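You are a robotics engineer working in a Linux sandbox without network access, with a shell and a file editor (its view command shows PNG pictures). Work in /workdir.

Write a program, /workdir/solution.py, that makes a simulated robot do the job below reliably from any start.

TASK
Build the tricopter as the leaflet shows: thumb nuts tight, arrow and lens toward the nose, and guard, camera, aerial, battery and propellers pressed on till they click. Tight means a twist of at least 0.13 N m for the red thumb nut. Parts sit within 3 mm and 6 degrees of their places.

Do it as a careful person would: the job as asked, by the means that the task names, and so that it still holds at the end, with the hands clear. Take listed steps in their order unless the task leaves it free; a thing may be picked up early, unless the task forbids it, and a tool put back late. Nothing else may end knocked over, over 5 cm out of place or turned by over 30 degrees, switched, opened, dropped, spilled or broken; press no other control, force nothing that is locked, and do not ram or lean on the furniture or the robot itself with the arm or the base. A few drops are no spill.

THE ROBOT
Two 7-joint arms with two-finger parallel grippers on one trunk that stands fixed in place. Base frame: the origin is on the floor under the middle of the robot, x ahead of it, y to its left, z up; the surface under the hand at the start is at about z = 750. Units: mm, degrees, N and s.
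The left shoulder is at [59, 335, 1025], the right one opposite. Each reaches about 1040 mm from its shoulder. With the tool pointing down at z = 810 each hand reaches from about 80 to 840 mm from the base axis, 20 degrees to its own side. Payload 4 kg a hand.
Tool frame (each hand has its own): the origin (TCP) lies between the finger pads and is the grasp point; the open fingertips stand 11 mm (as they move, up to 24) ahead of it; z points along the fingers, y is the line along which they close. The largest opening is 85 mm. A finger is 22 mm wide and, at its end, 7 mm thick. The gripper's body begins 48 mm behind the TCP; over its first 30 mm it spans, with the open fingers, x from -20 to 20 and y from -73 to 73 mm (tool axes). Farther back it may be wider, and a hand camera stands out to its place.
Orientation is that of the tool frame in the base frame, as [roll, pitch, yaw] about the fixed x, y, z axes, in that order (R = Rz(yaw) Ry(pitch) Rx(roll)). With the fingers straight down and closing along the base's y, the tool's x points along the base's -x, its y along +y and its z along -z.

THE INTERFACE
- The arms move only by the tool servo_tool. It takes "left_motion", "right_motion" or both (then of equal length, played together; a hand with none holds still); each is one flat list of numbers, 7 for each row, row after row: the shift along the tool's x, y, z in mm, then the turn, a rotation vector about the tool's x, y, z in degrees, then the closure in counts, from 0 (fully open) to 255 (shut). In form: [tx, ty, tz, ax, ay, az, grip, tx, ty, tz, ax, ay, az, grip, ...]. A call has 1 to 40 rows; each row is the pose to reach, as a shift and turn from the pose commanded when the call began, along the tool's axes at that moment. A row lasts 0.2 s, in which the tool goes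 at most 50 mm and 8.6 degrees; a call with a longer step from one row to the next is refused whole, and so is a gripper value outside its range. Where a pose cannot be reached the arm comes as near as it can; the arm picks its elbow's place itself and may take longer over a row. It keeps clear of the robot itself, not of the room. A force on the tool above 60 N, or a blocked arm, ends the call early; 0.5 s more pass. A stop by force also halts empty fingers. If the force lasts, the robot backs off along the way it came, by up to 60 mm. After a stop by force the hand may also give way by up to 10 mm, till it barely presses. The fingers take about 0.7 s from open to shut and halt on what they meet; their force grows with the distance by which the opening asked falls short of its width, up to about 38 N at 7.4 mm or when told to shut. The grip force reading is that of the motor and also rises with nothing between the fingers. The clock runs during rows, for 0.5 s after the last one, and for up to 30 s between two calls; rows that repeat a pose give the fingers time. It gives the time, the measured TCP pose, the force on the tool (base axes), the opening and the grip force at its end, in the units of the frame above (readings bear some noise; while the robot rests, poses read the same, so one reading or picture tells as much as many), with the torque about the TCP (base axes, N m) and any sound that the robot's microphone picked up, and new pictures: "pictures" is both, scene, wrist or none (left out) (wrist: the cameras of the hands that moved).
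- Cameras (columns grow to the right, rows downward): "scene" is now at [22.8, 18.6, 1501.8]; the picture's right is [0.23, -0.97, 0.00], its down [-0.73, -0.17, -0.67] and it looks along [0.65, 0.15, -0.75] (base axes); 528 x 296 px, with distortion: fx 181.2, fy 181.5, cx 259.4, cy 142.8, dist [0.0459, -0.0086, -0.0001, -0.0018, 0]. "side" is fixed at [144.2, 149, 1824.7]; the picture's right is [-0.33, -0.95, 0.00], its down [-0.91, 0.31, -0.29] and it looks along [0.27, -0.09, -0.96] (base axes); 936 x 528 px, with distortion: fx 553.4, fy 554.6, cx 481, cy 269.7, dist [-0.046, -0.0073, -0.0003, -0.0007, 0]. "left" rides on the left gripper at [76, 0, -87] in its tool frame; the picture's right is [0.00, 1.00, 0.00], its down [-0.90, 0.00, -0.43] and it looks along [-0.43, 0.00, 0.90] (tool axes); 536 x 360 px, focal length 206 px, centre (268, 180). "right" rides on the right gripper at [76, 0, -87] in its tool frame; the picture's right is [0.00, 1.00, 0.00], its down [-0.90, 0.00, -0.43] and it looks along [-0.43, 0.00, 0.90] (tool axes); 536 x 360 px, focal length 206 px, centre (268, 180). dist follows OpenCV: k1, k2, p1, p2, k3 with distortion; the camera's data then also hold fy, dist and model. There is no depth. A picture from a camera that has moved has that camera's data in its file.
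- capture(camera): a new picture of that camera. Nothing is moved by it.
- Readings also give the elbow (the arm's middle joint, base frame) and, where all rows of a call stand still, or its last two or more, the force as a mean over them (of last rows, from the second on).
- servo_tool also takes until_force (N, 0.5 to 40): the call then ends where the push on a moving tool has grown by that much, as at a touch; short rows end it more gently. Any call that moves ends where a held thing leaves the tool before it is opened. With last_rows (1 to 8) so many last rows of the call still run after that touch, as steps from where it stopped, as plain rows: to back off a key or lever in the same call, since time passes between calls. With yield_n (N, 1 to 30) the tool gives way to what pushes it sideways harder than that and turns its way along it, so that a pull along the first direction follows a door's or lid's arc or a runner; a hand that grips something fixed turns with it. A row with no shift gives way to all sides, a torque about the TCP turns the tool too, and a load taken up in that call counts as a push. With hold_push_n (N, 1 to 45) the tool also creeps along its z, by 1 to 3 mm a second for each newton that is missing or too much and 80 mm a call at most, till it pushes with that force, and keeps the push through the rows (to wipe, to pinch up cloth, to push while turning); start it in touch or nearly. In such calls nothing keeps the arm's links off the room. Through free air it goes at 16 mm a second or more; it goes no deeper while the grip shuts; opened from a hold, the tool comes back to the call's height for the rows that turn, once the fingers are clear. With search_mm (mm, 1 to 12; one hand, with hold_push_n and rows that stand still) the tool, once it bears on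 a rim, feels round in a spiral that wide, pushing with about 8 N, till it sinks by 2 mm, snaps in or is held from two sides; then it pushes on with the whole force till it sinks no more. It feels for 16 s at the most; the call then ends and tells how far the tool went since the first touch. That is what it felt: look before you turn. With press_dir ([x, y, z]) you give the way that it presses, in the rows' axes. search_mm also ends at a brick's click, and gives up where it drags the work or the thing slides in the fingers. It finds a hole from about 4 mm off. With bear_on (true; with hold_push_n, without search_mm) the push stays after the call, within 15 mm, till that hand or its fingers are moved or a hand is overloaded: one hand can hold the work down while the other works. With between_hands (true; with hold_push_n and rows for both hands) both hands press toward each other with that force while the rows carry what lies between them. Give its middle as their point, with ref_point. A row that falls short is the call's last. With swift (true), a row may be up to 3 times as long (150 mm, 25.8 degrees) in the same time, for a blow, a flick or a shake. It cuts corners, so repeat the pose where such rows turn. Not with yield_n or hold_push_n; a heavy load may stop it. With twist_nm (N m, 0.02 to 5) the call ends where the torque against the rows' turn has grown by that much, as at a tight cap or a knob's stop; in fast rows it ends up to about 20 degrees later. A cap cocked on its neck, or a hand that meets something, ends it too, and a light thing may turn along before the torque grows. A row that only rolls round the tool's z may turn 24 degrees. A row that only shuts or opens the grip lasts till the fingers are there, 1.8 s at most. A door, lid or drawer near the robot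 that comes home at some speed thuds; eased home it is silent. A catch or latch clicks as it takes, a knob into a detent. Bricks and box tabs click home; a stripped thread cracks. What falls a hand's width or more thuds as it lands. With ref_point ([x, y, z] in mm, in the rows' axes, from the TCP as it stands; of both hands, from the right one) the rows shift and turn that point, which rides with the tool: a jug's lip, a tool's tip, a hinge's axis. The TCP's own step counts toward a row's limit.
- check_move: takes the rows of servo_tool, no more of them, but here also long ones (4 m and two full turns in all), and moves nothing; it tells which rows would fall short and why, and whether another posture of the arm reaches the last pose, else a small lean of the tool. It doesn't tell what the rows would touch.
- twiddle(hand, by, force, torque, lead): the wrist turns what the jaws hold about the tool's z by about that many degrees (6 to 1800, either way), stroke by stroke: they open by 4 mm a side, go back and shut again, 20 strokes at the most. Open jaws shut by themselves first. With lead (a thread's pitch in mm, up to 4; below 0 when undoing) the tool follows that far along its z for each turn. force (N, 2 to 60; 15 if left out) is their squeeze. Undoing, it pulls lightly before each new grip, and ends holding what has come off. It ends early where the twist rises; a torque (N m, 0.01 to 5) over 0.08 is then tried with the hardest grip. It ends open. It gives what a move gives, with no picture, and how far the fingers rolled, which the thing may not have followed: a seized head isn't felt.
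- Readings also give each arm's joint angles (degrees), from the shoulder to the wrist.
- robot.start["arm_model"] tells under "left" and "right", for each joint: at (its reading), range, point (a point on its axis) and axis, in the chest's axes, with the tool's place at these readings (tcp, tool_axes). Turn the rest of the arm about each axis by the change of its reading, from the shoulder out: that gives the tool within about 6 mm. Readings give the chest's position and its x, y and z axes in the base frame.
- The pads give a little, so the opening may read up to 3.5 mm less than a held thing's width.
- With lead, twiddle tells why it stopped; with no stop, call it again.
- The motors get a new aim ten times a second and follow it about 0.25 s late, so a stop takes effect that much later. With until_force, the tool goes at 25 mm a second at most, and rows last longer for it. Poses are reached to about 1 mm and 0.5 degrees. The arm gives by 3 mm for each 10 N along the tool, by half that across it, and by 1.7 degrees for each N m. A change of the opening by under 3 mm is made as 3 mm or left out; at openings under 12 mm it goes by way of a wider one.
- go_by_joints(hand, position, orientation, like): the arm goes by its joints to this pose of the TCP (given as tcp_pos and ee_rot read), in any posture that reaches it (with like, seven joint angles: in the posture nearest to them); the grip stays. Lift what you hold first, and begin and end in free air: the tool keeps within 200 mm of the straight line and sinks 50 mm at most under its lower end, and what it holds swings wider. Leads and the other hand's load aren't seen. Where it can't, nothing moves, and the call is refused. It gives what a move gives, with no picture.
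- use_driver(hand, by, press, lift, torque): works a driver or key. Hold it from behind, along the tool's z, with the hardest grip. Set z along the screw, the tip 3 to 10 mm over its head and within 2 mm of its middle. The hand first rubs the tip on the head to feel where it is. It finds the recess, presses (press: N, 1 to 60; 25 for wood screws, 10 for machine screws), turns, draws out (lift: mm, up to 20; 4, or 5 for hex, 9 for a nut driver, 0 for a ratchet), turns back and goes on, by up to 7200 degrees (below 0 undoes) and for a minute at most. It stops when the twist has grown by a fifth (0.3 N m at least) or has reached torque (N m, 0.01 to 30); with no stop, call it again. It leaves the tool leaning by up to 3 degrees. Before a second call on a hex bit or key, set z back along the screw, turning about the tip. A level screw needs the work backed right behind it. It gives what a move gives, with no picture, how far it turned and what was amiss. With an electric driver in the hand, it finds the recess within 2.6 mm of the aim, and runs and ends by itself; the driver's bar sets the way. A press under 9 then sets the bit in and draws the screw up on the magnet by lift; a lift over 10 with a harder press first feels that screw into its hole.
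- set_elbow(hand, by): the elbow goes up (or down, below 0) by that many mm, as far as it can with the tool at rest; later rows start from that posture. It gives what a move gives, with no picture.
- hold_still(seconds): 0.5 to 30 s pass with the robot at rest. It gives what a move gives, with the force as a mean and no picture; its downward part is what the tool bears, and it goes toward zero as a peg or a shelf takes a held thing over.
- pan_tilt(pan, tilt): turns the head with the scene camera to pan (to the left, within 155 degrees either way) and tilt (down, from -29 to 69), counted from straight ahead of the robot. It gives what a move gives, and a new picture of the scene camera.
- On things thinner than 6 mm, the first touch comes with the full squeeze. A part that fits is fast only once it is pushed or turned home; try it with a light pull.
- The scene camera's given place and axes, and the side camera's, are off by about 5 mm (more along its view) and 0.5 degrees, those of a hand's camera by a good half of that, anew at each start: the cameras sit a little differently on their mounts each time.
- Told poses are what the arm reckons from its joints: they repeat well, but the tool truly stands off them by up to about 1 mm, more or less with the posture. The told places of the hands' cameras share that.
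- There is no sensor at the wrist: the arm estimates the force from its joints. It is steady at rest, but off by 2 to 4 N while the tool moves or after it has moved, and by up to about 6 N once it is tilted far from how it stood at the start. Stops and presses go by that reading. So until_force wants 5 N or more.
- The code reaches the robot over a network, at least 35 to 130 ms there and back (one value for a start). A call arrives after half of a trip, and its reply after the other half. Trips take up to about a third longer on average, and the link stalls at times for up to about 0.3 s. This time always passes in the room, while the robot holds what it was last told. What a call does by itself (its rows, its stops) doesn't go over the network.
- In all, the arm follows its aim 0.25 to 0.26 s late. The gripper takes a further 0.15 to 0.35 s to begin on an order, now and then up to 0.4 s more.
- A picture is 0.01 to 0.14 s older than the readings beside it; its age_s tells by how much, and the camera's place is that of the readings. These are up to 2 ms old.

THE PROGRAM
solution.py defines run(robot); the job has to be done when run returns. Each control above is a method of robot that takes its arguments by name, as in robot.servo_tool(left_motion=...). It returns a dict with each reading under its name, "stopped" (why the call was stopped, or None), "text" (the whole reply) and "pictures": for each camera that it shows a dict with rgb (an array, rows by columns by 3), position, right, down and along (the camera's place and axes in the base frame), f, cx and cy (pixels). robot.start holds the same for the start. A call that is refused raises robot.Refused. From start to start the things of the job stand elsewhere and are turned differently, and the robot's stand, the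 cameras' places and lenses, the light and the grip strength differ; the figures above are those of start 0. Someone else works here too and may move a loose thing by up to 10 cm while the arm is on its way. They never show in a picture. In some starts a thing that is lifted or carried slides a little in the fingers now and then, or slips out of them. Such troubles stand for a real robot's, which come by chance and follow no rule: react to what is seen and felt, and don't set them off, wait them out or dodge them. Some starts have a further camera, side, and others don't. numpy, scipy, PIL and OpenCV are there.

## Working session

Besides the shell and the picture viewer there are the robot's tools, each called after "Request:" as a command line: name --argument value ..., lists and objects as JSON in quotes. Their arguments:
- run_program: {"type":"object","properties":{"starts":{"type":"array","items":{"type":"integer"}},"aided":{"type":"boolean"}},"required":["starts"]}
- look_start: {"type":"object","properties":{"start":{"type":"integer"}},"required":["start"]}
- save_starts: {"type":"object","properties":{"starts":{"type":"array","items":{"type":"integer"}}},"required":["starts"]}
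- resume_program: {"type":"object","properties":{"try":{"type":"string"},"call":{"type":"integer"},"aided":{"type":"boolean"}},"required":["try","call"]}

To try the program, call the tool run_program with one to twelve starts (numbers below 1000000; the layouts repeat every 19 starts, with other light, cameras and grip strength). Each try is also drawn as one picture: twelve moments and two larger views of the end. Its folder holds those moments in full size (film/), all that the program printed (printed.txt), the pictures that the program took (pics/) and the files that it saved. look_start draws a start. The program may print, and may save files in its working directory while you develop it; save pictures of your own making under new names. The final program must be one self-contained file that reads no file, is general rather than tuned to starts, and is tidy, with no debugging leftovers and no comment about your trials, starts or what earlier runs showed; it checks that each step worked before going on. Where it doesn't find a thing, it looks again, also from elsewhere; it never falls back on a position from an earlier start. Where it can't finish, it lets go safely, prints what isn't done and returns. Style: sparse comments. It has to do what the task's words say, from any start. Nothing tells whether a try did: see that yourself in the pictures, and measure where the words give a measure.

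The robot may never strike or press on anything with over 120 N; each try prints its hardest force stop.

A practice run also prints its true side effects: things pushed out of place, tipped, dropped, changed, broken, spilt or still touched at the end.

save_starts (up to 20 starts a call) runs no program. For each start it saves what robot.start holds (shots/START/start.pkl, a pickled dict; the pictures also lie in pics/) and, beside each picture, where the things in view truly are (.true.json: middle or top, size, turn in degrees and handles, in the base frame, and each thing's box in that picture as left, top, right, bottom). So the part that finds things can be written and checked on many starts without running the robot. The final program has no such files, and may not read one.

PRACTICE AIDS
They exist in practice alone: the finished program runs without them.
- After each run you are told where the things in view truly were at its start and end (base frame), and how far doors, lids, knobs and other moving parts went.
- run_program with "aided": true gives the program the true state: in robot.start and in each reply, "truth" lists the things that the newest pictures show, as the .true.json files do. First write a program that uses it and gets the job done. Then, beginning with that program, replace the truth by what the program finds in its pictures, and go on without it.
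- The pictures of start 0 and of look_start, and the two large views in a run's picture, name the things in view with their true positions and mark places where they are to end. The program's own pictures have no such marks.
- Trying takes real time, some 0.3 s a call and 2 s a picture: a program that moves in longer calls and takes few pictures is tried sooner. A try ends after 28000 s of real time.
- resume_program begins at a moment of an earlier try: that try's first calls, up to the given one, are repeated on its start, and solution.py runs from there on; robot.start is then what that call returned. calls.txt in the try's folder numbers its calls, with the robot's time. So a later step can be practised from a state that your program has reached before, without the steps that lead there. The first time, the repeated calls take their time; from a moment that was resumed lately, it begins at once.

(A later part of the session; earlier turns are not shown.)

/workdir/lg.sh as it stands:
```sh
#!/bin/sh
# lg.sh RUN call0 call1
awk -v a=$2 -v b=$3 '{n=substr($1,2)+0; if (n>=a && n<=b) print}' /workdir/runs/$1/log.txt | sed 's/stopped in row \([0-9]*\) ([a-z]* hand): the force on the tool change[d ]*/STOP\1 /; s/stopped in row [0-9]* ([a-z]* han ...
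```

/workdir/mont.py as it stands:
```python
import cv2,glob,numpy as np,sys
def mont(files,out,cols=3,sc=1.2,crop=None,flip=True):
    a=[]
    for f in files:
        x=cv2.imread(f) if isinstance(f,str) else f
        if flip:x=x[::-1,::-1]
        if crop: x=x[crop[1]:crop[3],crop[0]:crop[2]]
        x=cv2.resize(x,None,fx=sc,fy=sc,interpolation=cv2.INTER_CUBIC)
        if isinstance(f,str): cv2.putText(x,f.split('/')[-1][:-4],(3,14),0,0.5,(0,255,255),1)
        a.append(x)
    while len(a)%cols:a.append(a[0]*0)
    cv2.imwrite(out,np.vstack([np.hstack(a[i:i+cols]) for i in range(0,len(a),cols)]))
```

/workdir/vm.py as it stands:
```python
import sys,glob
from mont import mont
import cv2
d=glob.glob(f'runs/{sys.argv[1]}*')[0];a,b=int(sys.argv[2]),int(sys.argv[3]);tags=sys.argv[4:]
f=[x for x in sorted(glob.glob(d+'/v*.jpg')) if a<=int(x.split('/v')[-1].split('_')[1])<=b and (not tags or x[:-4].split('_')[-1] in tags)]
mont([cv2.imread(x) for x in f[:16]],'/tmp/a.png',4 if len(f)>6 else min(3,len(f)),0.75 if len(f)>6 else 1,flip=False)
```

```bash
cd /workdir && for s in 2 10 14; do echo "=== $s"; grep -E "INJECTED|lying|TROUBLE" runs/020_start$s/log.txt | grep -v "on purpose" | sed 's/array(//g; s/\.0\b//g; s/\. / /g; s/\.\]/]/g; s/right joints.*//; s/left joints.*//' | cut -c1-190; done; ./lg.sh 020_start8 15 131 170 | grep -v CHECKP
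```

```text
=== 2
[23 118s] INJECTED DROP motor arm 6 19 at [577.73  99.75 780.6 ] in frame [26.88 19.92 30.33] 
[27 138s]   lying (0.82, [546., 168., 769]), 0) fallen (0.82, [546., 168., 769]), 0) truth [([546, 169, 768], 0, 140), ([413, 197, 768], 0, -18), ([547, 185, 768], 0, 173)]
[41 196s] INJECTED DROP propeller 5 12 at [454.86 -83.97 769.48] in frame [ -95.92 -163.68   18.93] 
[46 218s]   lying (0.76, [460., -83., 756]), 0) fallen (0.77, [460., -83., 755]), 2) truth [([460, -83, 757], 0, 169)]
[73 316s] INJECTED DROP motor arm 25 29 at [550.53  81.55 780.28] in frame [-0.43  1.28 30.23] 
[78 340s]   lying (0.7, [486.,  79., 769]), 0) fallen (0.64, [487.,  79., 769]), 4) truth [([552, 145, 768], 0, 90), ([552, 14, 768], 0, -90), ([487, 79, 768], 0, -179)]
[97 446s] INJECTED DROP clamp plate 21 30 at [551.96  78.88 797.96] in frame [ 0.4  -0.48 47.53] 
[101 467s]   lying (0, [544.,  79., 804]), 0) fallen (0.28, [494.,  78., 785]), 55) truth [([526, 84, 775], 12, -94)]
[117 551s] TROUBLE Trouble no clamp plate in sight
[132 631s] TROUBLE Trouble no clamp plate in sight
[147 709s] TROUBLE Trouble no clamp plate in sight
[162 789s] TROUBLE Trouble no clamp plate in sight
=== 10
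[19 109s] TROUBLE Lost the motor arm is not where it was
[23 129s]   lying (0.73, [423., 163., 768]), 0) fallen (0.76, [424., 162., 769]), 1) truth [([425, 161, 768], 0, -149), ([503, 184, 768], 0, -149)]
[30 175s] INJECTED DROP motor arm 6 15 at [501.2  -18.49 786.53] in frame [ 0.74  1.14 36.4 ] 
[35 199s]   lying (0.53, [447.,  46., 769]), 0) fallen (0.82, [447.,  46., 775]), 7) truth [([448, 45, 775], 7, 101), ([425, 161, 768], 0, -149)]
[67 318s] INJECTED DROP aerial 7 30 at [480.19 -72.74 791.03] in frame [-19.21 -53.19  40.75] 
[72 340s]   lying (0, [476., -56., 798]), 67) fallen (0.27, [467., -65., 764]), 54) truth [([459, -66, 762], 95, 134)]
[93 454s] INJECTED DROP motor arm 4 24 at [343.82 117.34 779.65] in frame [-157.12  136.42   29.45] 
[98 478s]   lying (0.82, [403., 123., 769]), 0) fallen (0.83, [403., 123., 769]), 1) truth [([403, 123, 768], 0, 0), ([501, 45, 768], 0, 89), ([435, -20, 768], 0, 180)]
[115 566s]   lying (0.49, [644., 256., 755]), 0) fallen (0.88, [645., 278., 755]), 1) truth [([646, 278, 756], 0, 177)]
[120 608s] INJECTED DROP clamp plate 6 13 at [574.63 176.58 770.34] in frame [ 73.61 196.67  20.34] 
[124 625s]   lying (0.6, [579., 179., 756]), 0) fallen (0.86, [581., 195., 756]), 0) truth [([582, 194, 756], 0, 175), ([646, 278, 756], 0, 177)]
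[239 883s] INJECTED DROP thumb nut 12 20 at [463.91 -17.95 786.32] in frame [-36.36   0.39  35.92] 
[244 906s]   lying (0, [464., -18., 794]), 0) fallen (0.81, [502.,   5., 776]), 42) truth [([502, 6, 777], 44, -19), ([501, -57, 773], 0, -41)]
[434 1288s] INJECTED DROP sleeve 7 14 at [574.9   -5.01 789.03] in frame [74.49 15.01 38.8 ] 
[438 1305s]   lying (0, [575.,  -5., 795]), 0) fallen (0.74, [584.,   5., 759]), 109) truth [([585, 4, 760], 90, 133), ([659, 103, 756], 0, -135)]
[438 1305s] TROUBLE Trouble no way to take the sleeve
[459 1420s]   lying (0, [584.,   5., 759]), 109) fallen (0.87, [584.,   5., 760]), 94) truth [([585, 4, 760], 90, 133)]
[459 1420s] TROUBLE Trouble no way to take the sleeve
[480 1531s]   lying (0, [584.,   5., 760]), 94) fallen (0.88, [584.,   5., 760]), 94) truth [([585, 4, 760], 90, 133)]
[480 1531s] TROUBLE Trouble no way to take the sleeve
[501 1644s]   lying (0, [584.,   5., 760]), 94) fallen (0.77, [584.,   5., 760]), 120) truth [([585, 4, 760], 90, 133)]
[512 1686s] TROUBLE Lost the sleeve was left to settle
[516 1707s]   lying (0.93, [605.,  45., 756]), 0) fallen (0.94, [605.,  45., 755]), 2) truth [([606, 44, 756], 0, 52), ([585, 4, 760], 90, 133)]
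[531 1758s] INJECTED DROP sleeve 3 21 at [ 406.69 -113.36  785.16] in frame [-91.96 -96.23  35.4 ] 
[536 1780s]   lying (0.43, [ 322., -172.,  756]), 0) fallen (0.95, [ 322., -173.,  756]), 88) truth [([341, -227, 756], 0, -4), ([384, -175, 756], 0, 90), ([322, -173, 756], 90, 118)]
[540 1813s]   lying (0.47, [ 321., -172.,  756]), 0) fallen (0.93, [ 322., -173.,  755]), 95) truth [([341, -227, 756], 0, -4), ([384, -175, 756], 0, 90), ([322, -173, 756], 90, 118)]
[549 1846s] TROUBLE Lost the sleeve was left to settle
[553 1866s]   lying (0.54, [ 570., -116.,  756]), 0) fallen (0.88, [ 570., -116.,  756]), 93) truth [([384, -175, 756], 0, 90), ([575, -4, 760], 0, 94), ([571, -116, 756], 90, -149)]
[564 1907s] TROUBLE Lost the sleeve was left to settle
[568 1928s]   lying (0.49, [ 593., -154.,  756]), 0) fallen (0.82, [ 593., -155.,  758]), 135) truth [([384, -175, 756], 0, 90), ([575, -4, 760], 0, 94), ([594, -154, 758], 56, -28)]
[568 1928s] TROUBLE Trouble no way to take the sleeve
[588 2040s]   lying (0.39, [ 594., -155.,  756]), 0) fallen (0.91, [ 593., -155.,  758]), 129) truth [([594, -154, 758], 56, -28), ([575, -4, 760], 0, 94)]
[588 2040s] TROUBLE Trouble no way to take the sleeve
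[608 2147s]   lying (0.42, [ 593., -155.,  756]), 0) fallen (0.89, [ 593., -155.,  758]), 128) truth [([594, -154, 758], 56, -28), ([575, -4, 760], 0, 94)]
[608 2147s] TROUBLE Trouble no way to take the sleeve
[628 2253s]   lying (0.36, [ 594., -154.,  756]), 0) fallen (0.89, [ 593., -154.,  758]), 117) truth [([594, -154, 758], 56, -28), ([575, -4, 760], 0, 94)]
[628 2253s] TROUBLE Trouble no way to take the sleeve
=== 14
[24 125s] INJECTED DROP motor arm 5 20 at [524.27  27.15 790.82] in frame [-28.04  96.79  40.63] 
[29 150s]   lying (0.64, [569.,  48., 768]), 0) fallen (0.66, [569.,  48., 768]), 1) truth [([569, 49, 768], 0, -23), ([471, 14, 768], 0, -176)]
[49 226s] TROUBLE Trouble no way to move the sleeve aside
[103 438s] INJECTED DROP thumb nut 6 14 at [513   -70.36 789.24] in frame [-37.96   0.34  39.1 ] 
[107 456s]   lying (0, [513., -70., 797]), 0) fallen (0.72, [ 528., -111.,  765]), 158) truth [([614, -172, 757], 0, -155), ([528, -111, 765], 160, 9)]
[117 493s] TROUBLE Lost the thumb nut was left to settle
[122 515s]   lying (0.5, [405.,  67., 757]), 0) fallen (0.82, [408.,  65., 762]), 87) truth [([407, 65, 762], 90, -118), ([424, 122, 757], 0, 158)]
[421 1128s] INJECTED DROP sleeve 14 22 at [593.71 -53.81 793  ] in frame [41.43 16.08 42.72] 
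[426 1151s]   lying (0, [594., -54., 799]), 0) fallen (0.68, [593., -44., 760]), 100) truth [([593, -44, 760], 90, -142), ([746, -106, 756], 0, 147), ([694, 90, 756], 0, -114)]
[426 1151s] TROUBLE Trouble no way to take the sleeve
[446 1265s]   lying (0, [593., -44., 760]), 100) fallen (0.94, [592., -43., 760]), 97) truth [([593, -44, 760], 90, -142), ([746, -106, 756], 0, 147), ([694, 90, 756], 0, -114)]
[446 1265s] TROUBLE Trouble no way to take the sleeve
[466 1378s]   lying (0, [592., -43., 760]), 97) fallen (0.71, [592., -44., 760]), 94) truth [([593, -44, 760], 90, -142), ([746, -106, 756], 0, 147), ([694, 90, 756], 0, -114)]
[466 1378s] TROUBLE Trouble no way to take the sleeve
[486 1490s]   lying (0, [592., -44., 760]), 94) fallen (0.83, [592., -43., 760]), 101) truth [([593, -44, 760], 90, -142), ([746, -106, 756], 0, 147), ([694, 90, 756], 0, -114)]
[486 1490s] TROUBLE Trouble no way to take the sleeve
[18 76s] fine [-1.69 -0.17 -1.17 -0.09  0.11  0.04] frame [551.56  79.63 750.32   0.02  -0.1    0.03]
[18 76s]    0.95 [ 0.03 -0.03  0.27 -0.01  0.    0.05]
[18 76s]    0.91 [-0.32 -0.11  0.46  0.01  0.02  0.04]
[18 76s]    0.76 [ 0.03  0.02  0.14 -0.    0.01 -0.06]
[18 76s] stock motor arm [(0.87, 494.0, 263.0, 750.0, 59), (0.87, 602.0, 185.0, 750.0, 159), (0.71, 361.0, 190.0, 750.0, -80)]
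[18 76s] stock guard [(0.86, 528.0, -169.0, 750.0, 42)]
[18 76s] stock board [(0.87, 719.0, -119.0, 760.0, 22)]
[18 76s] stock propeller [(0.74, 455.0, -193.0, 750.0, 87), (0.74, 409.0, 11.0, 750.0, 137), (0.7, 589.0, -79.0, 750.0, 11)]
[18 76s] stock battery [(0.91, 626.0, -252.0, 751.0, -13)]
[18 76s] stock thumb nut [(0.99, 632.0, 216.0, 750.0, -1), (0.81, 450.0, 217.0, 750.0, 1), (0.8, 718.0, 78.0, 750.0, -1)]
[18 76s] stock sleeve [(0.97, 610.0, -147.0, 750.0, 0), (0.97, 617.0, -43.0, 750.0, 0), (0.96, 400.0, -140.0, 750.0, 0), (0.94, 688.0, -57.0, 750.0, 0)]
[18 76s] stock aerial [(0.69, 468.0, -88.0, 757.0, -64)]
[18 76s] stock clamp plate [(0.92, 828.0, 330.0, 750.0, 137)]
[18 76s] stock camera [(0.9, 449.0, 100.0, 750.0, -163)]
[18 76s] fetch motor arm left cost 1.4 tip [66.  0.  4.] at [601.88 185.06 749.99]
[19 110s] relocate motor arm [0.81] 0.81 moved [-0.47 -0.42  0.18] -0.1 z 750.17
[22 115s]  shut: op 15.9 of 16.0 err [ 0.09  0.53 -0.54] f [ 0.4 -0.5  2.4] 35.7
[22 115s]  taken 0.81 1.0 175 [-0.12 -0.14 -0.1  -0.01 -0.16  0.17]
[23 120s]  hold 0.85 175 [ 0.06 -0.07 -0.03  0.01 -0.07  0.05] free 0.85 [ 0.45 -0.09 -1.    0.39  0.44  0.13] op 15.9
[23 120s]  frame 0.97 286 [ 0.05 -0.08  0.42 -0.02 -0.02  0.04] [0.1  0.07 0.18 0.06]
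[23 120s]  off [0.27 0.29 0.67] [-0.18 -0.07 -0.19]
[25 125s]  insert left motor arm err [ 0.11 -0.25 10.97] [ 0.3 -1.1  3.1] STOP13 
[26 143s]  search err [ 3.41  2.15 10.77] [-1.9  0.9  9.7]  went: [3.2, 2.6, -0.1]
[27 144s]  on err [ 3.71  1.75 10.97] [ 0.3 -1.8  2.3] STOP5 
[27 144s] TROUBLE Lost the left motor arm slipped
[31 162s]   lying (0.76, array([553., 144., 769.]), 0) fallen (0.69, array([553., 144., 769.]), 0) truth [([552.0, 145.0, 768.0], 0, 89.0), ([371.0, 126.0, 768.0], 0, -81
[31 162s] examine motor arm 0.76 [ -4.71  -2.1  -11.43] -2 0 
[31 162s] fetch motor arm left cost 1.8 tip [75.  0.  2.] at [550.92  79.27 750.11]
[32 187s] relocate motor arm [0.78] 0.78 moved [0.29 0.02 0.13] 0.2 z 750.23
[35 192s]  shut: op 15.9 of 16.0 err [-0.27 -0.08  0.43] f [ 1.2 -0.4  2.7] 35.7
[35 192s]  taken 0.76 1.0 185 [-0.17  0.11 -0.12  0.02 -0.15  0.02]
[36 195s]  hold 0.87 184 [ 0.09  0.03 -0.16  0.02 -0.08  0.  ] free 0.87 [ 0.21  0.02 -0.82  0.26  0.3   0.06] op 15.9
[36 195s]  frame 0.96 281 [-0.21 -0.12  0.08  0.03 -0.13 -0.04] [0.1  0.07 0.2  0.06]
[36 195s]  off [-0.15 -0.29  0.17] [-0.17 -0.12  0.12]
[38 201s]  insert left motor arm err [-0.58 -0.51 -0.37] [-0.3  0.5  4.7]  
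[38 201s]  done left motor arm err [-0.58 -0.51 -0.37] clicked False tight False
[40 205s]  seated 0.77 1.0 231 [ 0.31 -0.83  0.5  -0.39 -0.16  0.36] [0.21 0.38 1.29]
[40 205s] fetch motor arm left cost 1.4 tip [72.  0.  2.] at [494.11 263.01 750.39]
[41 214s] relocate motor arm [0.83] 0.83 moved [-0.11  0.    0.17] 0.1 z 750.57
[44 218s]  shut: op 15.9 of 16.0 err [-0.04 -0.04  0.25] f [ 0.8 -1.2  1.7] 35.5
[44 218s]  taken 0.7 0.97 271 [-0.31  0.21 -0.02  0.01  0.08  0.04]
[46 224s] INJECTED DROP motor arm 16 35 at [426.05 152.04 786.95] in frame [-125.34   72.64   36.2 ] 
[46 224s] TROUBLE Lost the motor arm was dropped on purpose
[50 243s]   lying (0.85, array([470., 174., 769.]), 0) fallen (0.85, array([470., 174., 769.]), 1) truth [([551.0, 145.0, 768.0], 0, 90.0), ([469.0, 174.0, 768.0], 0, 3.0
[50 243s] examine motor arm 0.85 [-21.27  18.23 -36.56] 50 0 
[50 243s] fetch motor arm left cost 1.5 tip [72.  0.  2.] at [404.78 170.27 750.38]
[51 275s] relocate motor arm [0.8] 0.8 moved [ 0.   -0.05 -0.06] 0.0 z 750.33
[54 280s]  shut: op 15.9 of 16.0 err [ 0.   -0.61 -0.05] f [ 1.7 -0.9  1.8] 35.3
[54 280s]  taken 0.76 1.0 270 [-0.38  0.35 -0.1   0.11 -0.02  0.31]
[55 285s]  hold 0.57 270 [ 0.23  0.16  0.06  0.03 -0.16 -0.02] free 0.85 [-0.21  0.27 -3.11  0.15 -4.1  -0.13] op 15.9
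[55 285s] TROUBLE Slid the motor arm slid in the fingers
[56 293s]  hold 0.84 270 [-0.01 -0.03  0.11 -0.01  0.05  0.  ] free 0.84 [-0.02 -0.04  0.21 -0.05  0.09  0.01] op 15.9
[58 298s]  set down [ 0.33 -0.05  0.78] None [-0.6 -1.2  5.6]
[60 302s] relocate motor arm [0.82] 0.82 moved [ 0.4  -0.25  0.23] -0.1 z 750.23
[60 302s] fetch motor arm left cost 1.3 tip [72.  0.  2.] at [575.4  390.   750.23]
[61 305s] relocate motor arm [0.82] 0.82 moved [ 0.15 -0.21  0.22] 0.0 z 750.45
[64 310s]  shut: op 15.9 of 16.0 err [-0.46  0.35  0.24] f [ 1.8 -0.9  2.3] 35.6
[64 310s]  taken 0.83 1.0 271 [-0.19 -0.08 -0.1   0.    0.02  0.07]
[65 317s]  hold 0.41 272 [ 0.12  0.    0.06  0.01 -0.11 -0.01] free 0.85 [-0.52  0.06 -2.95 -0.36 -7.74 -0.04] op 15.9
[65 317s] TROUBLE Slid the motor arm slid in the fingers
[66 321s] TROUBLE Lost the motor arm slipped
[70 339s]   lying (0.47, array([474.,  82., 770.]), 0) fallen (0.78, array([473.,  82., 771.]), 13) truth [([551.0, 145.0, 768.0], 0, 90.0), ([473.0, 83.0, 770.0], 13, -9
[70 339s] examine motor arm 0.78 [ -6.94 -41.8  -42.97] -5 13 FALLEN
[70 339s] fetch motor arm left cost 3.2 tip [72.  0.  6.] at [482.8  146.67 750.89]
[71 376s] relocate motor arm [0.8] 0.82 moved [-0.04  0.03 -0.01] -0.1 z 750.88
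[74 381s]  shut: op 15.9 of 16.0 err [ 0.34 -0.29  0.76] f [ 0.5 -1.8  4.6] 36.2
[74 381s]  taken 0.86 1.0 244 [-0.06 -0.51 -0.12  0.01  0.04 -0.04]
[75 387s]  hold 0.81 245 [-0.   -0.39 -0.11  0.03  0.08  0.25] free 0.81 [ 0.16 -0.57 -0.25  0.36  0.15  0.2 ] op 15.9
[77 392s]  set down [-0.36 -0.27  0.85] STOP11 by as much as was asked; the commanded pose now lies on the row's line, as far along as the tool got [-0.5 -1.3  3.1]
[79 395s] relocate motor arm [0.78] 0.79 moved [ 0.12 -0.37  0.33] -0.1 z 750.33
[79 395s] fetch motor arm left cost 1.2 tip [72.  0.  2.] at [440.08 319.91 750.33]
[80 399s] relocate motor arm [0.79] 0.79 moved [-0.   -0.06  0.07] 0.0 z 750.4
[83 404s]  shut: op 15.9 of 16.0 err [-0.74  0.54  0.11] f [-0.2 -1.7  2.3] 35.7
[83 404s]  taken 0.77 1.0 270 [-0.04 -0.32 -0.13 -0.01 -0.02 -0.07]
[84 411s]  hold 0.44 271 [ 0.01 -0.06 -0.13  0.    0.09 -0.01] free 0.87 [-0.42 -0.14 -6.41  0.02 -8.71  0.02] op 15.9
[84 411s] TROUBLE Slid the motor arm slid in the fingers
[85 419s]  hold 0.84 256 [-0.06 -0.03  0.07 -0.   -0.04  0.01] free 0.84 [-0.12 -0.04  0.15 -0.01 -0.06  0.01] op 15.9
[87 424s]  set down [ 0.75 -0.2   0.46] None [-0.2 -1.9  5.5]
[89 428s] relocate motor arm [0.76] 0.76 moved [ 0.93 -0.67  0.33] 0.1 z 750.33
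[89 428s] fetch motor arm left cost 1.3 tip [72.  0.  2.] at [575.93 389.58 750.33]
[90 431s] relocate motor arm [0.84] 0.84 moved [-0.22 -0.23  0.11] 0.1 z 750.44
[93 437s]  shut: op 15.9 of 16.0 err [0.61 0.02 0.12] f [ 0.2 -1.6  2.5] 35.3
[93 437s]  taken 0.8 1.0 271 [-0.1  -0.53 -0.15 -0.05  0.07 -0.06]
[94 444s]  hold 0.83 271 [ 0.04 -0.22 -0.08  0.01  0.    0.06] free 0.83 [ 0.06 -0.29 -0.03  0.06  0.04  0.09] op 15.9
[94 444s]  frame 0.99 60 [ 0.23 -0.3  -0.5   0.04 -0.07  0.06] [0.37 0.5  0.39 0.37]
[94 444s]  off [ 1.09 -0.34 -0.35] [0.13 0.02 0.35]
[95 446s]  hold 0.83 271 [ 0.02 -0.1  -0.05  0.02 -0.01  0.04] free 0.83 [ 0.03 -0.14 -0.12  0.09 -0.03  0.05] op 15.9
[95 446s]  frame 1.0 62 [ 0.29  0.02  0.03  0.04 -0.08  0.14] [0.36 0.49 0.38 0.37]
[95 446s]  off [ 0.32  0.46 -0.18] [-0.42  0.01  0.03]
[97 452s]  insert right motor arm err [ 0.05 -0.17  0.54] [-0.7 -1.2  4.2]  
[97 452s]  done right motor arm err [ 0.05 -0.17  0.54] clicked False tight False
[99 456s]  seated 0.8 0.99 328 [ 0.33 -0.33  0.94  0.01 -0.1   0.01] [0.2  0.26 0.51]
[99 456s] fetch camera left cost 0.4 tip [0. 0. 9.] at [449.06  99.93 749.86]
[100 462s] relocate camera [0.87] 0.96 moved [-0.05  0.28  0.13] -0.2 z 749.98
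[103 467s]  shut: op 18.9 of 18.2 err [ 0.89 -0.81  0.42] f [ 0.1 -0.7  3.3] 36.0
[103 467s]  taken 0.62 0.81 72 [-0.05  0.29 -0.01  0.05  0.05 -0.11]
[104 470s] INJECTED DROP camera 6 10 at [439.1  146.75 769.91] in frame [-112.53   67.91   19.56] 
[104 470s] TROUBLE Lost the camera was dropped on purpose
[108 489s]   lying (0.54, array([476., 156., 760.]), 0) fallen (0.93, array([473., 155., 764.]), 91) truth [([472.0, 155.0, 764.0], 90, 108.0), ([444.0, 99.0, 760.0], 0, 
[108 489s] examine camera 0.93 [ 23.92   5.01 -10.25] -132 91 FALLEN
[108 489s] fetch camera left cost 5.0 tip [ 6.  0. 10.] at [463.02 151.76 759.66]
[109 523s] relocate camera [0.97] 0.98 moved [ 0.62 -0.05  0.25] 0.5 z 759.91
[112 528s]  shut: op 19.2 of 18.2 err [-0.23 -0.03  0.12] f [-1.4 -2.1 -0.6] 35.8
[112 528s]  taken 0.57 0.8 89 [ 0.91  0.2  -0.01  0.07 -0.01 -0.  ]
[114 536s]  hold 0.91 88 [-0.    0.11 -0.05  0.03 -0.01  0.04] free 0.94 [ 0.36  0.04 -0.89  0.46 -0.36 -0.26] op 19.2
[116 541s]  set down [0.76 0.13 1.85] None [-1.1 -1.8  4.7]
[118 544s] relocate camera [0.95] 0.95 moved [ 0.09 -0.54  0.05] 2.2 z 750.05
[118 544s] fetch motor arm right cost 2.1 tip [75.  0.  2.] at [361.26 190.14 749.97]
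[120 554s] relocate motor arm [0.51, 0.51, 0.43] 0.84 moved [-0.23  0.02 -0.06] -0.3 z 749.9
[123 562s]  shut: op 15.9 of 16.0 err [-0.26 -0.03 -0.1 ] f [ 0.9  1.1 -0.1] 35.5
[123 562s]  taken 0.82 0.48 185 [-0.21 -0.09 -0.15 -0.01 -0.22 -0.02]
[124 567s]  hold 0.62 186 [ 0.09 -0.01  0.36 -0.    0.2   0.09] free 0.84 [ 0.32 -0.36 -1.13  1.02  5.59 -0.29] op 15.9
[124 567s] TROUBLE Slid the motor arm slid in the fingers
[125 572s] TROUBLE Trouble the right hand fell short on its way (None)
[126 574s] TROUBLE Trouble the right hand fell short on its way (None)
[127 575s] TROUBLE Trouble the right hand fell short on its way (None)
[128 577s] TROUBLE Trouble the right hand fell short on its way (None)
```

```bash
cd /workdir && awk '/^== 12[4-7] /,/^== 128 /' runs/020_start8/replies.txt | grep -v "^left\|^chest\|^head\|torque" | cut -c1-330 | head -48; ./lg.sh 020_start0 46 52 | cut -c1-170;  awk '/^== 51 /,/^== 52 /' runs/020_start0/replies.txt | grep -v "^right\|^chest\|^head\|torque" | cut -c1-330; ./lg.sh 020_start14 44 49; python vm.py 020_start8 54 124 hold
```

```text
== 124 servo_tool {'right_motion': 23, 'pictures': 'wrist'} 
t: 567.2
right_tcp_pos: [476.1, 80.5, 806.5]
right_ee_rot: [-179.9, -0.4, 0.3]
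right_wrist_force: [1.2, -0.6, -0.4]
right_mean force: [1.41, -0.53, -0.41]
right_opening: 15.9
right_gripper_force: 35.8
right_joint angles: [39.4, 50.9, -10.2, 74.0, 9.9, 55.6, -51.1]
right_elbow: [315.0, -128.0, 1290.9]
right joints allow a turn about the tool's z of: [160.0, -260.0]
== 125 servo_tool {'right_motion': 28, 'pictures': 'wrist'} 
t: 572.3
right_tcp_pos: [474.9, 252.1, 810.2]
right_ee_rot: [179.2, 3.4, -0.5]
right_wrist_force: [0.1, 0.0, -1.1]
right_opening: 15.9
right_gripper_force: 35.7
right_joint angles: [53.4, 82.3, -8.3, 1.1, 5.9, 99.2, -54.4]
right_elbow: [313.0, 0.9, 1082.1]
right hand out of reach, approached as far as the arm can: row 15 (row 15: joint 4 at its end (1 is at the shoulder); short by 18.0 mm and 1.0 degrees)
right joints allow a turn about the tool's z of: [120.0, -230.0]
== 126 servo_tool {'right_motion': 14, 'pictures': 'wrist'} 
t: 574.0
right_tcp_pos: [475.4, 252.2, 811.9]
right_ee_rot: [179.3, 3.3, -0.5]
right_wrist_force: [1.9, -1.2, -0.8]
right_opening: 15.9
right_gripper_force: 35.6
right_joint angles: [53.4, 82.1, -7.6, 1.2, 5.3, 99.2, -54.3]
right_elbow: [312.9, 1.0, 1082.8]
right hand out of reach, approached as far as the arm can: row 3 (row 3: joint 4 at its end (1 is at the shoulder); short by 11.0 mm and 0.0 degrees)
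right joints allow a turn about the tool's z of: [120.0, -230.0]
== 127 servo_tool {'right_motion': 12, 'pictures': 'wrist'} 
t: 575.3
right_tcp_pos: [476.9, 253.4, 811.7]
right_ee_rot: [179.8, 3.4, -0.5]
right_wrist_force: [1.4, -0.2, 0.1]
right_opening: 15.9
right_gripper_force: 35.4
right_joint angles: [53.1, 81.8, -7.8, 2.0, 5.2, 98.4, -54.2]
right_elbow: [314.0, -0.1, 1086.0]
right hand out of reach, approached as far as the arm can: row 1 (row 1: joint 4 at its end (1 is at the shoulder); short by 10.0 mm and 0.0 degrees)
right joints allow a turn about the tool's z of: [120.0, -220.0]
== 128 servo_tool {'right_motion': 12, 'pictures': 'wrist'} 
[46 219s]   lying (0.91, array([556., 118., 756.]), 0) fallen (0.91, array([556., 118., 756.]), 1) truth [([560.0, 167.0, 756.0], 0, 154.0), ([556.0, 119.0, 756.0], 0, 15
[46 219s] examine sleeve 0.91 [ -8.33   2.93 -19.99] -152 0 
[46 219s] CHECKPOINT 1 real 541
[46 219s] fetch motor arm left cost 2.0 tip [66.  0.  3.] at [468.67 257.28 749.64]
[47 239s] relocate motor arm [0.77] 0.77 moved [-0.13  0.25 -0.03] 0.2 z 749.6
[50 244s]  shut: op 16.1 of 16.0 err [-0.26  0.48  0.49] f [-0.3 -1.2  2. ] 38.0
[50 244s]  taken 0.85 1.0 176 [ 0.27 -0.3  -0.08 -0.02 -0.18  0.08]
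[51 245s] TROUBLE Lost the motor arm slipped
== 51 servo_tool {'left_motion': 19, 'pictures': 'wrist'} 
t: 245.4
left_tcp_pos: [462.7, 293.7, 799.2]
left_ee_rot: [-179.7, -0.1, -81.3]
left_wrist_force: [-0.3, 0.1, 1.7]
left_opening: 0.0
left_gripper_force: 30.3
left_joint angles: [-9.2, 35.9, -20.2, 113.2, 21.2, 34.1, 56.2]
left_elbow: [301.0, 375.1, 1366.9]
left joints allow a turn about the tool's z of: [160.0, -310.0]
stopped in row 4 (left hand): the held thing left the tool; the commanded pose is now the measured one
== 52 servo_tool {'left_motion': 13, 'pictures': 'wrist'} 
[44 209s]  shut: op 16.0 of 16.0 err [-0.1  -0.05  0.31] f [-0.8 -0.6 -1.1] 36.6
[44 209s]  taken 0.76 0.97 267 [ 0.26 -0.62 -0.1  -0.    0.03  0.24]
[45 216s]  hold 0.65 268 [ 0.06 -0.36 -0.16 -0.03 -0.01  0.16] free 0.67 [ 0.2  -0.62 -0.17 -0.14  0.11  0.34] op 16.0
[45 216s]  frame 0.73 50 [ 0.79  0.38  0.1  -0.01 -0.    0.06] [0.8  0.53 0.43 0.49]
[45 216s]  off [ 0.53  0.81 -0.11] [-0.2  -0.05  0.15]
[47 222s]  insert tail motor arm err [-0.1  -0.3  -0.22] [-2.2 -1.1  3.6]  
[47 222s]  done tail motor arm err [-0.1  -0.3  -0.22] clicked False tight False
[49 226s]  seated 0.73 0.98 324 [ 0.18 -0.85  0.43 -0.06  0.   -0.36] [0.35 0.21 0.5 ]
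[49 226s] CHECKPOINT 2 real 518
[49 226s] TROUBLE Trouble no way to move the sleeve aside
```

View /tmp/a.png

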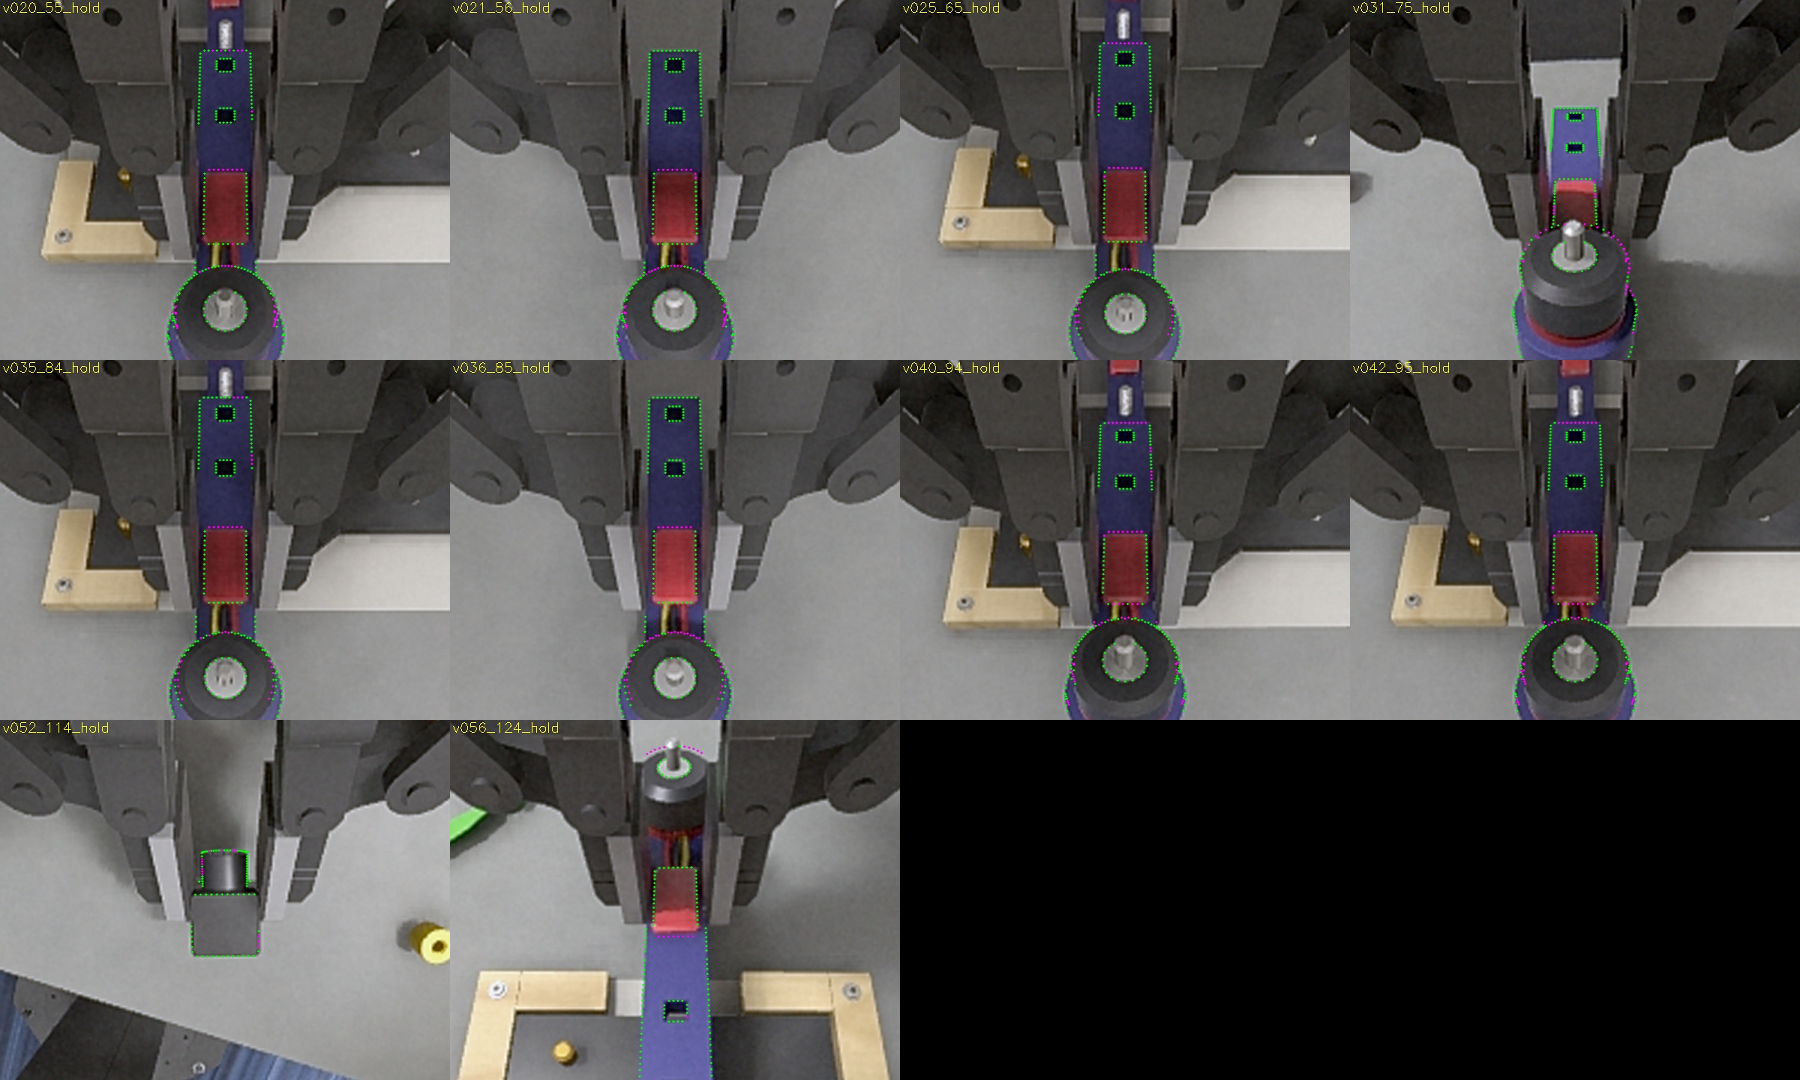

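```bash
cd /workdir && wc -l src/*.py && cat build.sh && cat devopts.py && cat src/a_geom.py src/b_shape.py
```

```text
   99 src/a_geom.py
  118 src/b_shape.py
  301 src/c_parts.py
  209 src/d_vision.py
  232 src/e_search.py
  173 src/f_hand.py
  229 src/g_plan.py
  177 src/h_bench.py
  472 src/i_job.py
 2010 total
#!/bin/sh
cd /workdir
if [ "$1" = final ]; then cat src/[a-z]_*.py | grep -v '#DEV$' > solution.py
elif [ "$1" = exp ]; then cat src/[a-z]_*.py exp.py hooks.py > solution.py
else cat src/[a-z]_*.py hooks.py > solution.py; fi
python -c "import ast;ast.parse(open('solution.py').read())" && wc -l solution.py
OPT=dict(until=99,dump=0,limit=7000,p=0.8)
import collections
import contextlib
import functools
import itertools

import cv2
import numpy as np
from scipy.spatial import ConvexHull
from scipy.spatial.transform import Rotation

TABLE = 750.0
X, Y, Z = np.eye(3)


# ---------------------------------------------------------------- poses

def turn(vector):
    return Rotation.from_rotvec(np.asarray(vector, float), degrees=True).as_matrix()


def turn_of(rotation):
    return Rotation.from_matrix(rotation[:3, :3]).as_rotvec(degrees=True)


def pose(position=(0, 0, 0), rotation=np.eye(3)):
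    T = np.eye(4)
    T[:3, :3], T[:3, 3] = rotation, position
    return T


def flat(x, y, z, yaw=0.0):
    return pose((x, y, z), turn(Z * yaw))


def shifted(T, by):
    return pose(T[:3, 3] + by, T[:3, :3])


def inv(T):
    return pose(-T[:3, :3].T @ T[:3, 3], T[:3, :3].T)


def apply(T, points):
    return np.asarray(points, float) @ T[:3, :3].T + T[:3, 3]


def heading(vector):
    return np.degrees(np.arctan2(vector[1], vector[0]))


def yaw_of(T):
    return heading(T[:3, 0])


def lean_of(T):
    return np.degrees(np.arccos(np.clip(T[2, 2], -1, 1)))


def wrap(angle, period=360.0):
    return (angle + period / 2) % period - period / 2


def norm(v):
    return np.linalg.norm(v, axis=-1)


def unit(v):
    v = np.asarray(v, float)
    return v / np.maximum(norm(v), 1e-9)[..., None]


def angle_between(a, b):
    return np.degrees(np.arctan2(norm(np.cross(a, b)), (a * b).sum(-1)))


def ramp(value, low, high):
    return np.clip((value - low) / (high - low), 0, 1)


def rectangle(x0, x1, y0, y1):
    return np.array([(x0, y0), (x1, y0), (x1, y1), (x0, y1)], float)


def square(x, y, side):
    return rectangle(x - side / 2, x + side / 2, y - side / 2, y + side / 2)


def circle(x, y, r, n=12):
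    a = np.arange(n) * 2 * np.pi / n
    return np.c_[x + r * np.cos(a), y + r * np.sin(a)]


def lifted(outline, *heights):
    return np.vstack([np.c_[outline, np.full(len(outline), z)] for z in heights])


def hull_planes(corners):
    planes = ConvexHull(corners).equations
    return planes[np.unique(planes.round(3) + 0.0, axis=0, return_index=True)[1]]


# ---------------------------------------------------------------- shapes

HUES = {'red': (358, 14), 'orange': (20, 11), 'brass': (40, 14), 'yellow': (53, 12), 'lime': (106, 22),
        'green': (143, 22), 'blue': (220, 16), 'navy': (243, 24)}
INKS = list(HUES) + ['dark', 'light', 'any', 'table']


class Shape:
    """A part as convex solids, with sample points on its edges and its coloured faces."""

    def __init__(self, pitch=1.5):
        self.pitch, self.solids, self.rims, self.faces = pitch, [], [], []

    def count(self, length):
        return max(2, int(round(length / self.pitch)))

    def rim(self, points, along, face1, face2, out, ink, radius=0.0, crease=False):
        columns = [np.broadcast_to(c, points.shape) for c in (points, along, face1, face2, out)]
        self.rims.append(np.c_[np.hstack(columns), np.tile([INKS.index(ink), radius, crease], (len(points), 1))])

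    def line(self, a, b, face1, face2, out, ink, radius=0.0, crease=False, inset=0.6):
        a, b = np.asarray(a, float), np.asarray(b, float)
        along, n = unit(b - a), self.count(norm(b - a))
        inset = min(inset, norm(b - a) / 4)
        points = np.linspace(a + along * inset, b - along * inset, 2 * n + 1)[1::2]
        self.rim(points, along, face1, face2, out, ink, radius, crease)

    def face(self, outline, z, ink, holes=()):
        low, high = outline.min(0), outline.max(0)
        step = max(1.5, np.sqrt(np.prod(high - low) / 40))
        axes = [np.linspace(a, b, 2 * self.count((b - a) * self.pitch / step) + 1)[1::2] for a, b in zip(low, high)]
        depth = lambda poly, p: cv2.pointPolygonTest(np.float32(poly), p, True)
        points = [p for p in itertools.product(*axes)
                  if depth(outline, p) > 0.7 and all(depth(h, p) < -0.7 for h in holes)]
        if points:
            self.skin(lifted(np.array(points), z), Z, ink)

    def skin(self, points, normal, ink):
        self.faces.append(np.c_[points, np.broadcast_to(normal, points.shape), np.full(len(points), INKS.index(ink))])

    def sleeve(self, r, heights, ink):
        points = lifted(circle(0, 0, r), *heights)
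        self.skin(points, unit(points * [1, 1, 0]), ink)

    def wall(self, a, b, z0, z1, ink, crease=False):
        n = unit(np.cross(np.r_[b, 0] - np.r_[a, 0], Z))
        self.line([*a, z1], [*b, z1], Z, n, n + Z, ink, crease=crease)
        self.line([*a, z0], [*b, z0], -Z, n, n - Z, ink)
        return n

    def prism(self, outline, z0, z1, ink=None, crease=False, solid=True):
        if solid:
            self.solids.append(lifted(outline, z0, z1))
        if ink:
            normals = [self.wall(a, b, z0, z1, ink, crease) for a, b in zip(outline, np.roll(outline, -1, 0))]
            for p, n1, n2 in zip(outline, normals, np.roll(normals, 1, 0)):
                if z1 - z0 > 4:
                    self.line([*p, z0], [*p, z1], n1, n2, n1 + n2, ink)

    def mark(self, outline, z, ink):
        for a, b in zip(outline, np.roll(outline, -1, 0)):
            self.line([*a, z], [*b, z], Z, Z, unit(np.cross(np.r_[b - a, 0], Z)), ink)

    def ring(self, x, y, r, z, ink, facing=0, crease=False):
        points = lifted(circle(x, y, r, max(10, self.count(2 * np.pi * r))), z)
        radial = unit(points - [x, y, z])
        faces = (Z * facing, radial) if facing else (Z, Z)
        self.rim(points, np.cross(Z, radial), *faces, radial + Z * facing, ink, crease=crease)

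    def rod(self, x, y, r, z0, z1, ink=None, ends=(-1, 1), crease=False):
        self.solids.append(lifted(circle(x, y, r), z0, z1))
        if ink:
            for end in ends:
                self.ring(x, y, r, z1 if end > 0 else z0, ink, end, crease and end > 0)
            for side in (-r, r):
                self.line([x, y, z0], [x, y, z1], 0 * Z, 0 * Z, 0 * Z, ink, side)

    def add(self, other, T):
        R = T[:3, :3]
        self.solids += [apply(T, s) for s in other.solids]
        for e in other.rims:
            self.rims.append(np.c_[apply(T, e[:, :3]), (e[:, 3:15].reshape(-1, 4, 3) @ R.T).reshape(-1, 12), e[:, 15:]])
        self.faces += [np.c_[apply(T, s[:, :3]), s[:, 3:6] @ R.T, s[:, 6]] for s in other.faces]

    def done(self):
        self.edges = np.vstack(self.rims or [np.zeros((0, 18))])
        self.paint = np.vstack(self.faces or [np.zeros((0, 7))])
        self.corners = np.vstack(self.solids or [self.edges[:, :3]])
        self.centre = (self.corners.min(0) + self.corners.max(0)) / 2
        self.radius = norm(self.corners - self.centre).max()
        planes = [hull_planes(s) for s in self.solids]
        self.first = np.cumsum([0] + [len(p) for p in planes])[:-1]
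        self.planes = np.vstack(planes or [np.zeros((0, 4))])
        return self

    def hides(self, T, points, eye, margin):
        """Which points are hidden from the eye by this shape at T, grown by margin."""
        hidden = np.zeros(len(points), bool)
        back = inv(T)
        p, e = apply(back, points), apply(back, eye)
        ray = e - p
        share = np.clip(((self.centre - p) * ray).sum(1) / (ray * ray).sum(1), 0, 1)
        near = norm(p + ray * share[:, None] - self.centre) < self.radius + max(margin, 0)
        if near.any() and len(self.planes):
            height = p[near] @ self.planes[:, :3].T + self.planes[:, 3] - margin
            slope = ray[near] @ self.planes[:, :3].T
            t = -height / np.where(abs(slope) < 1e-9, 1e-9, slope)
            enter = np.maximum.reduceat(np.where(slope <= -1e-9, t, 0.0), self.first, axis=1)
            leave = np.minimum.reduceat(np.where(slope > -1e-9, t, 1.0), self.first, axis=1)
            hidden[near] = (np.maximum(enter, 0) < np.minimum(leave, 1)).any(1)
        return hidden

    def distance(self, T, points):
        """A lower bound of each point's distance from the shape at T."""
        height = apply(inv(T), points) @ self.planes[:, :3].T + self.planes[:, 3]
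        return np.maximum.reduceat(height, self.first, axis=1).min(1)
```

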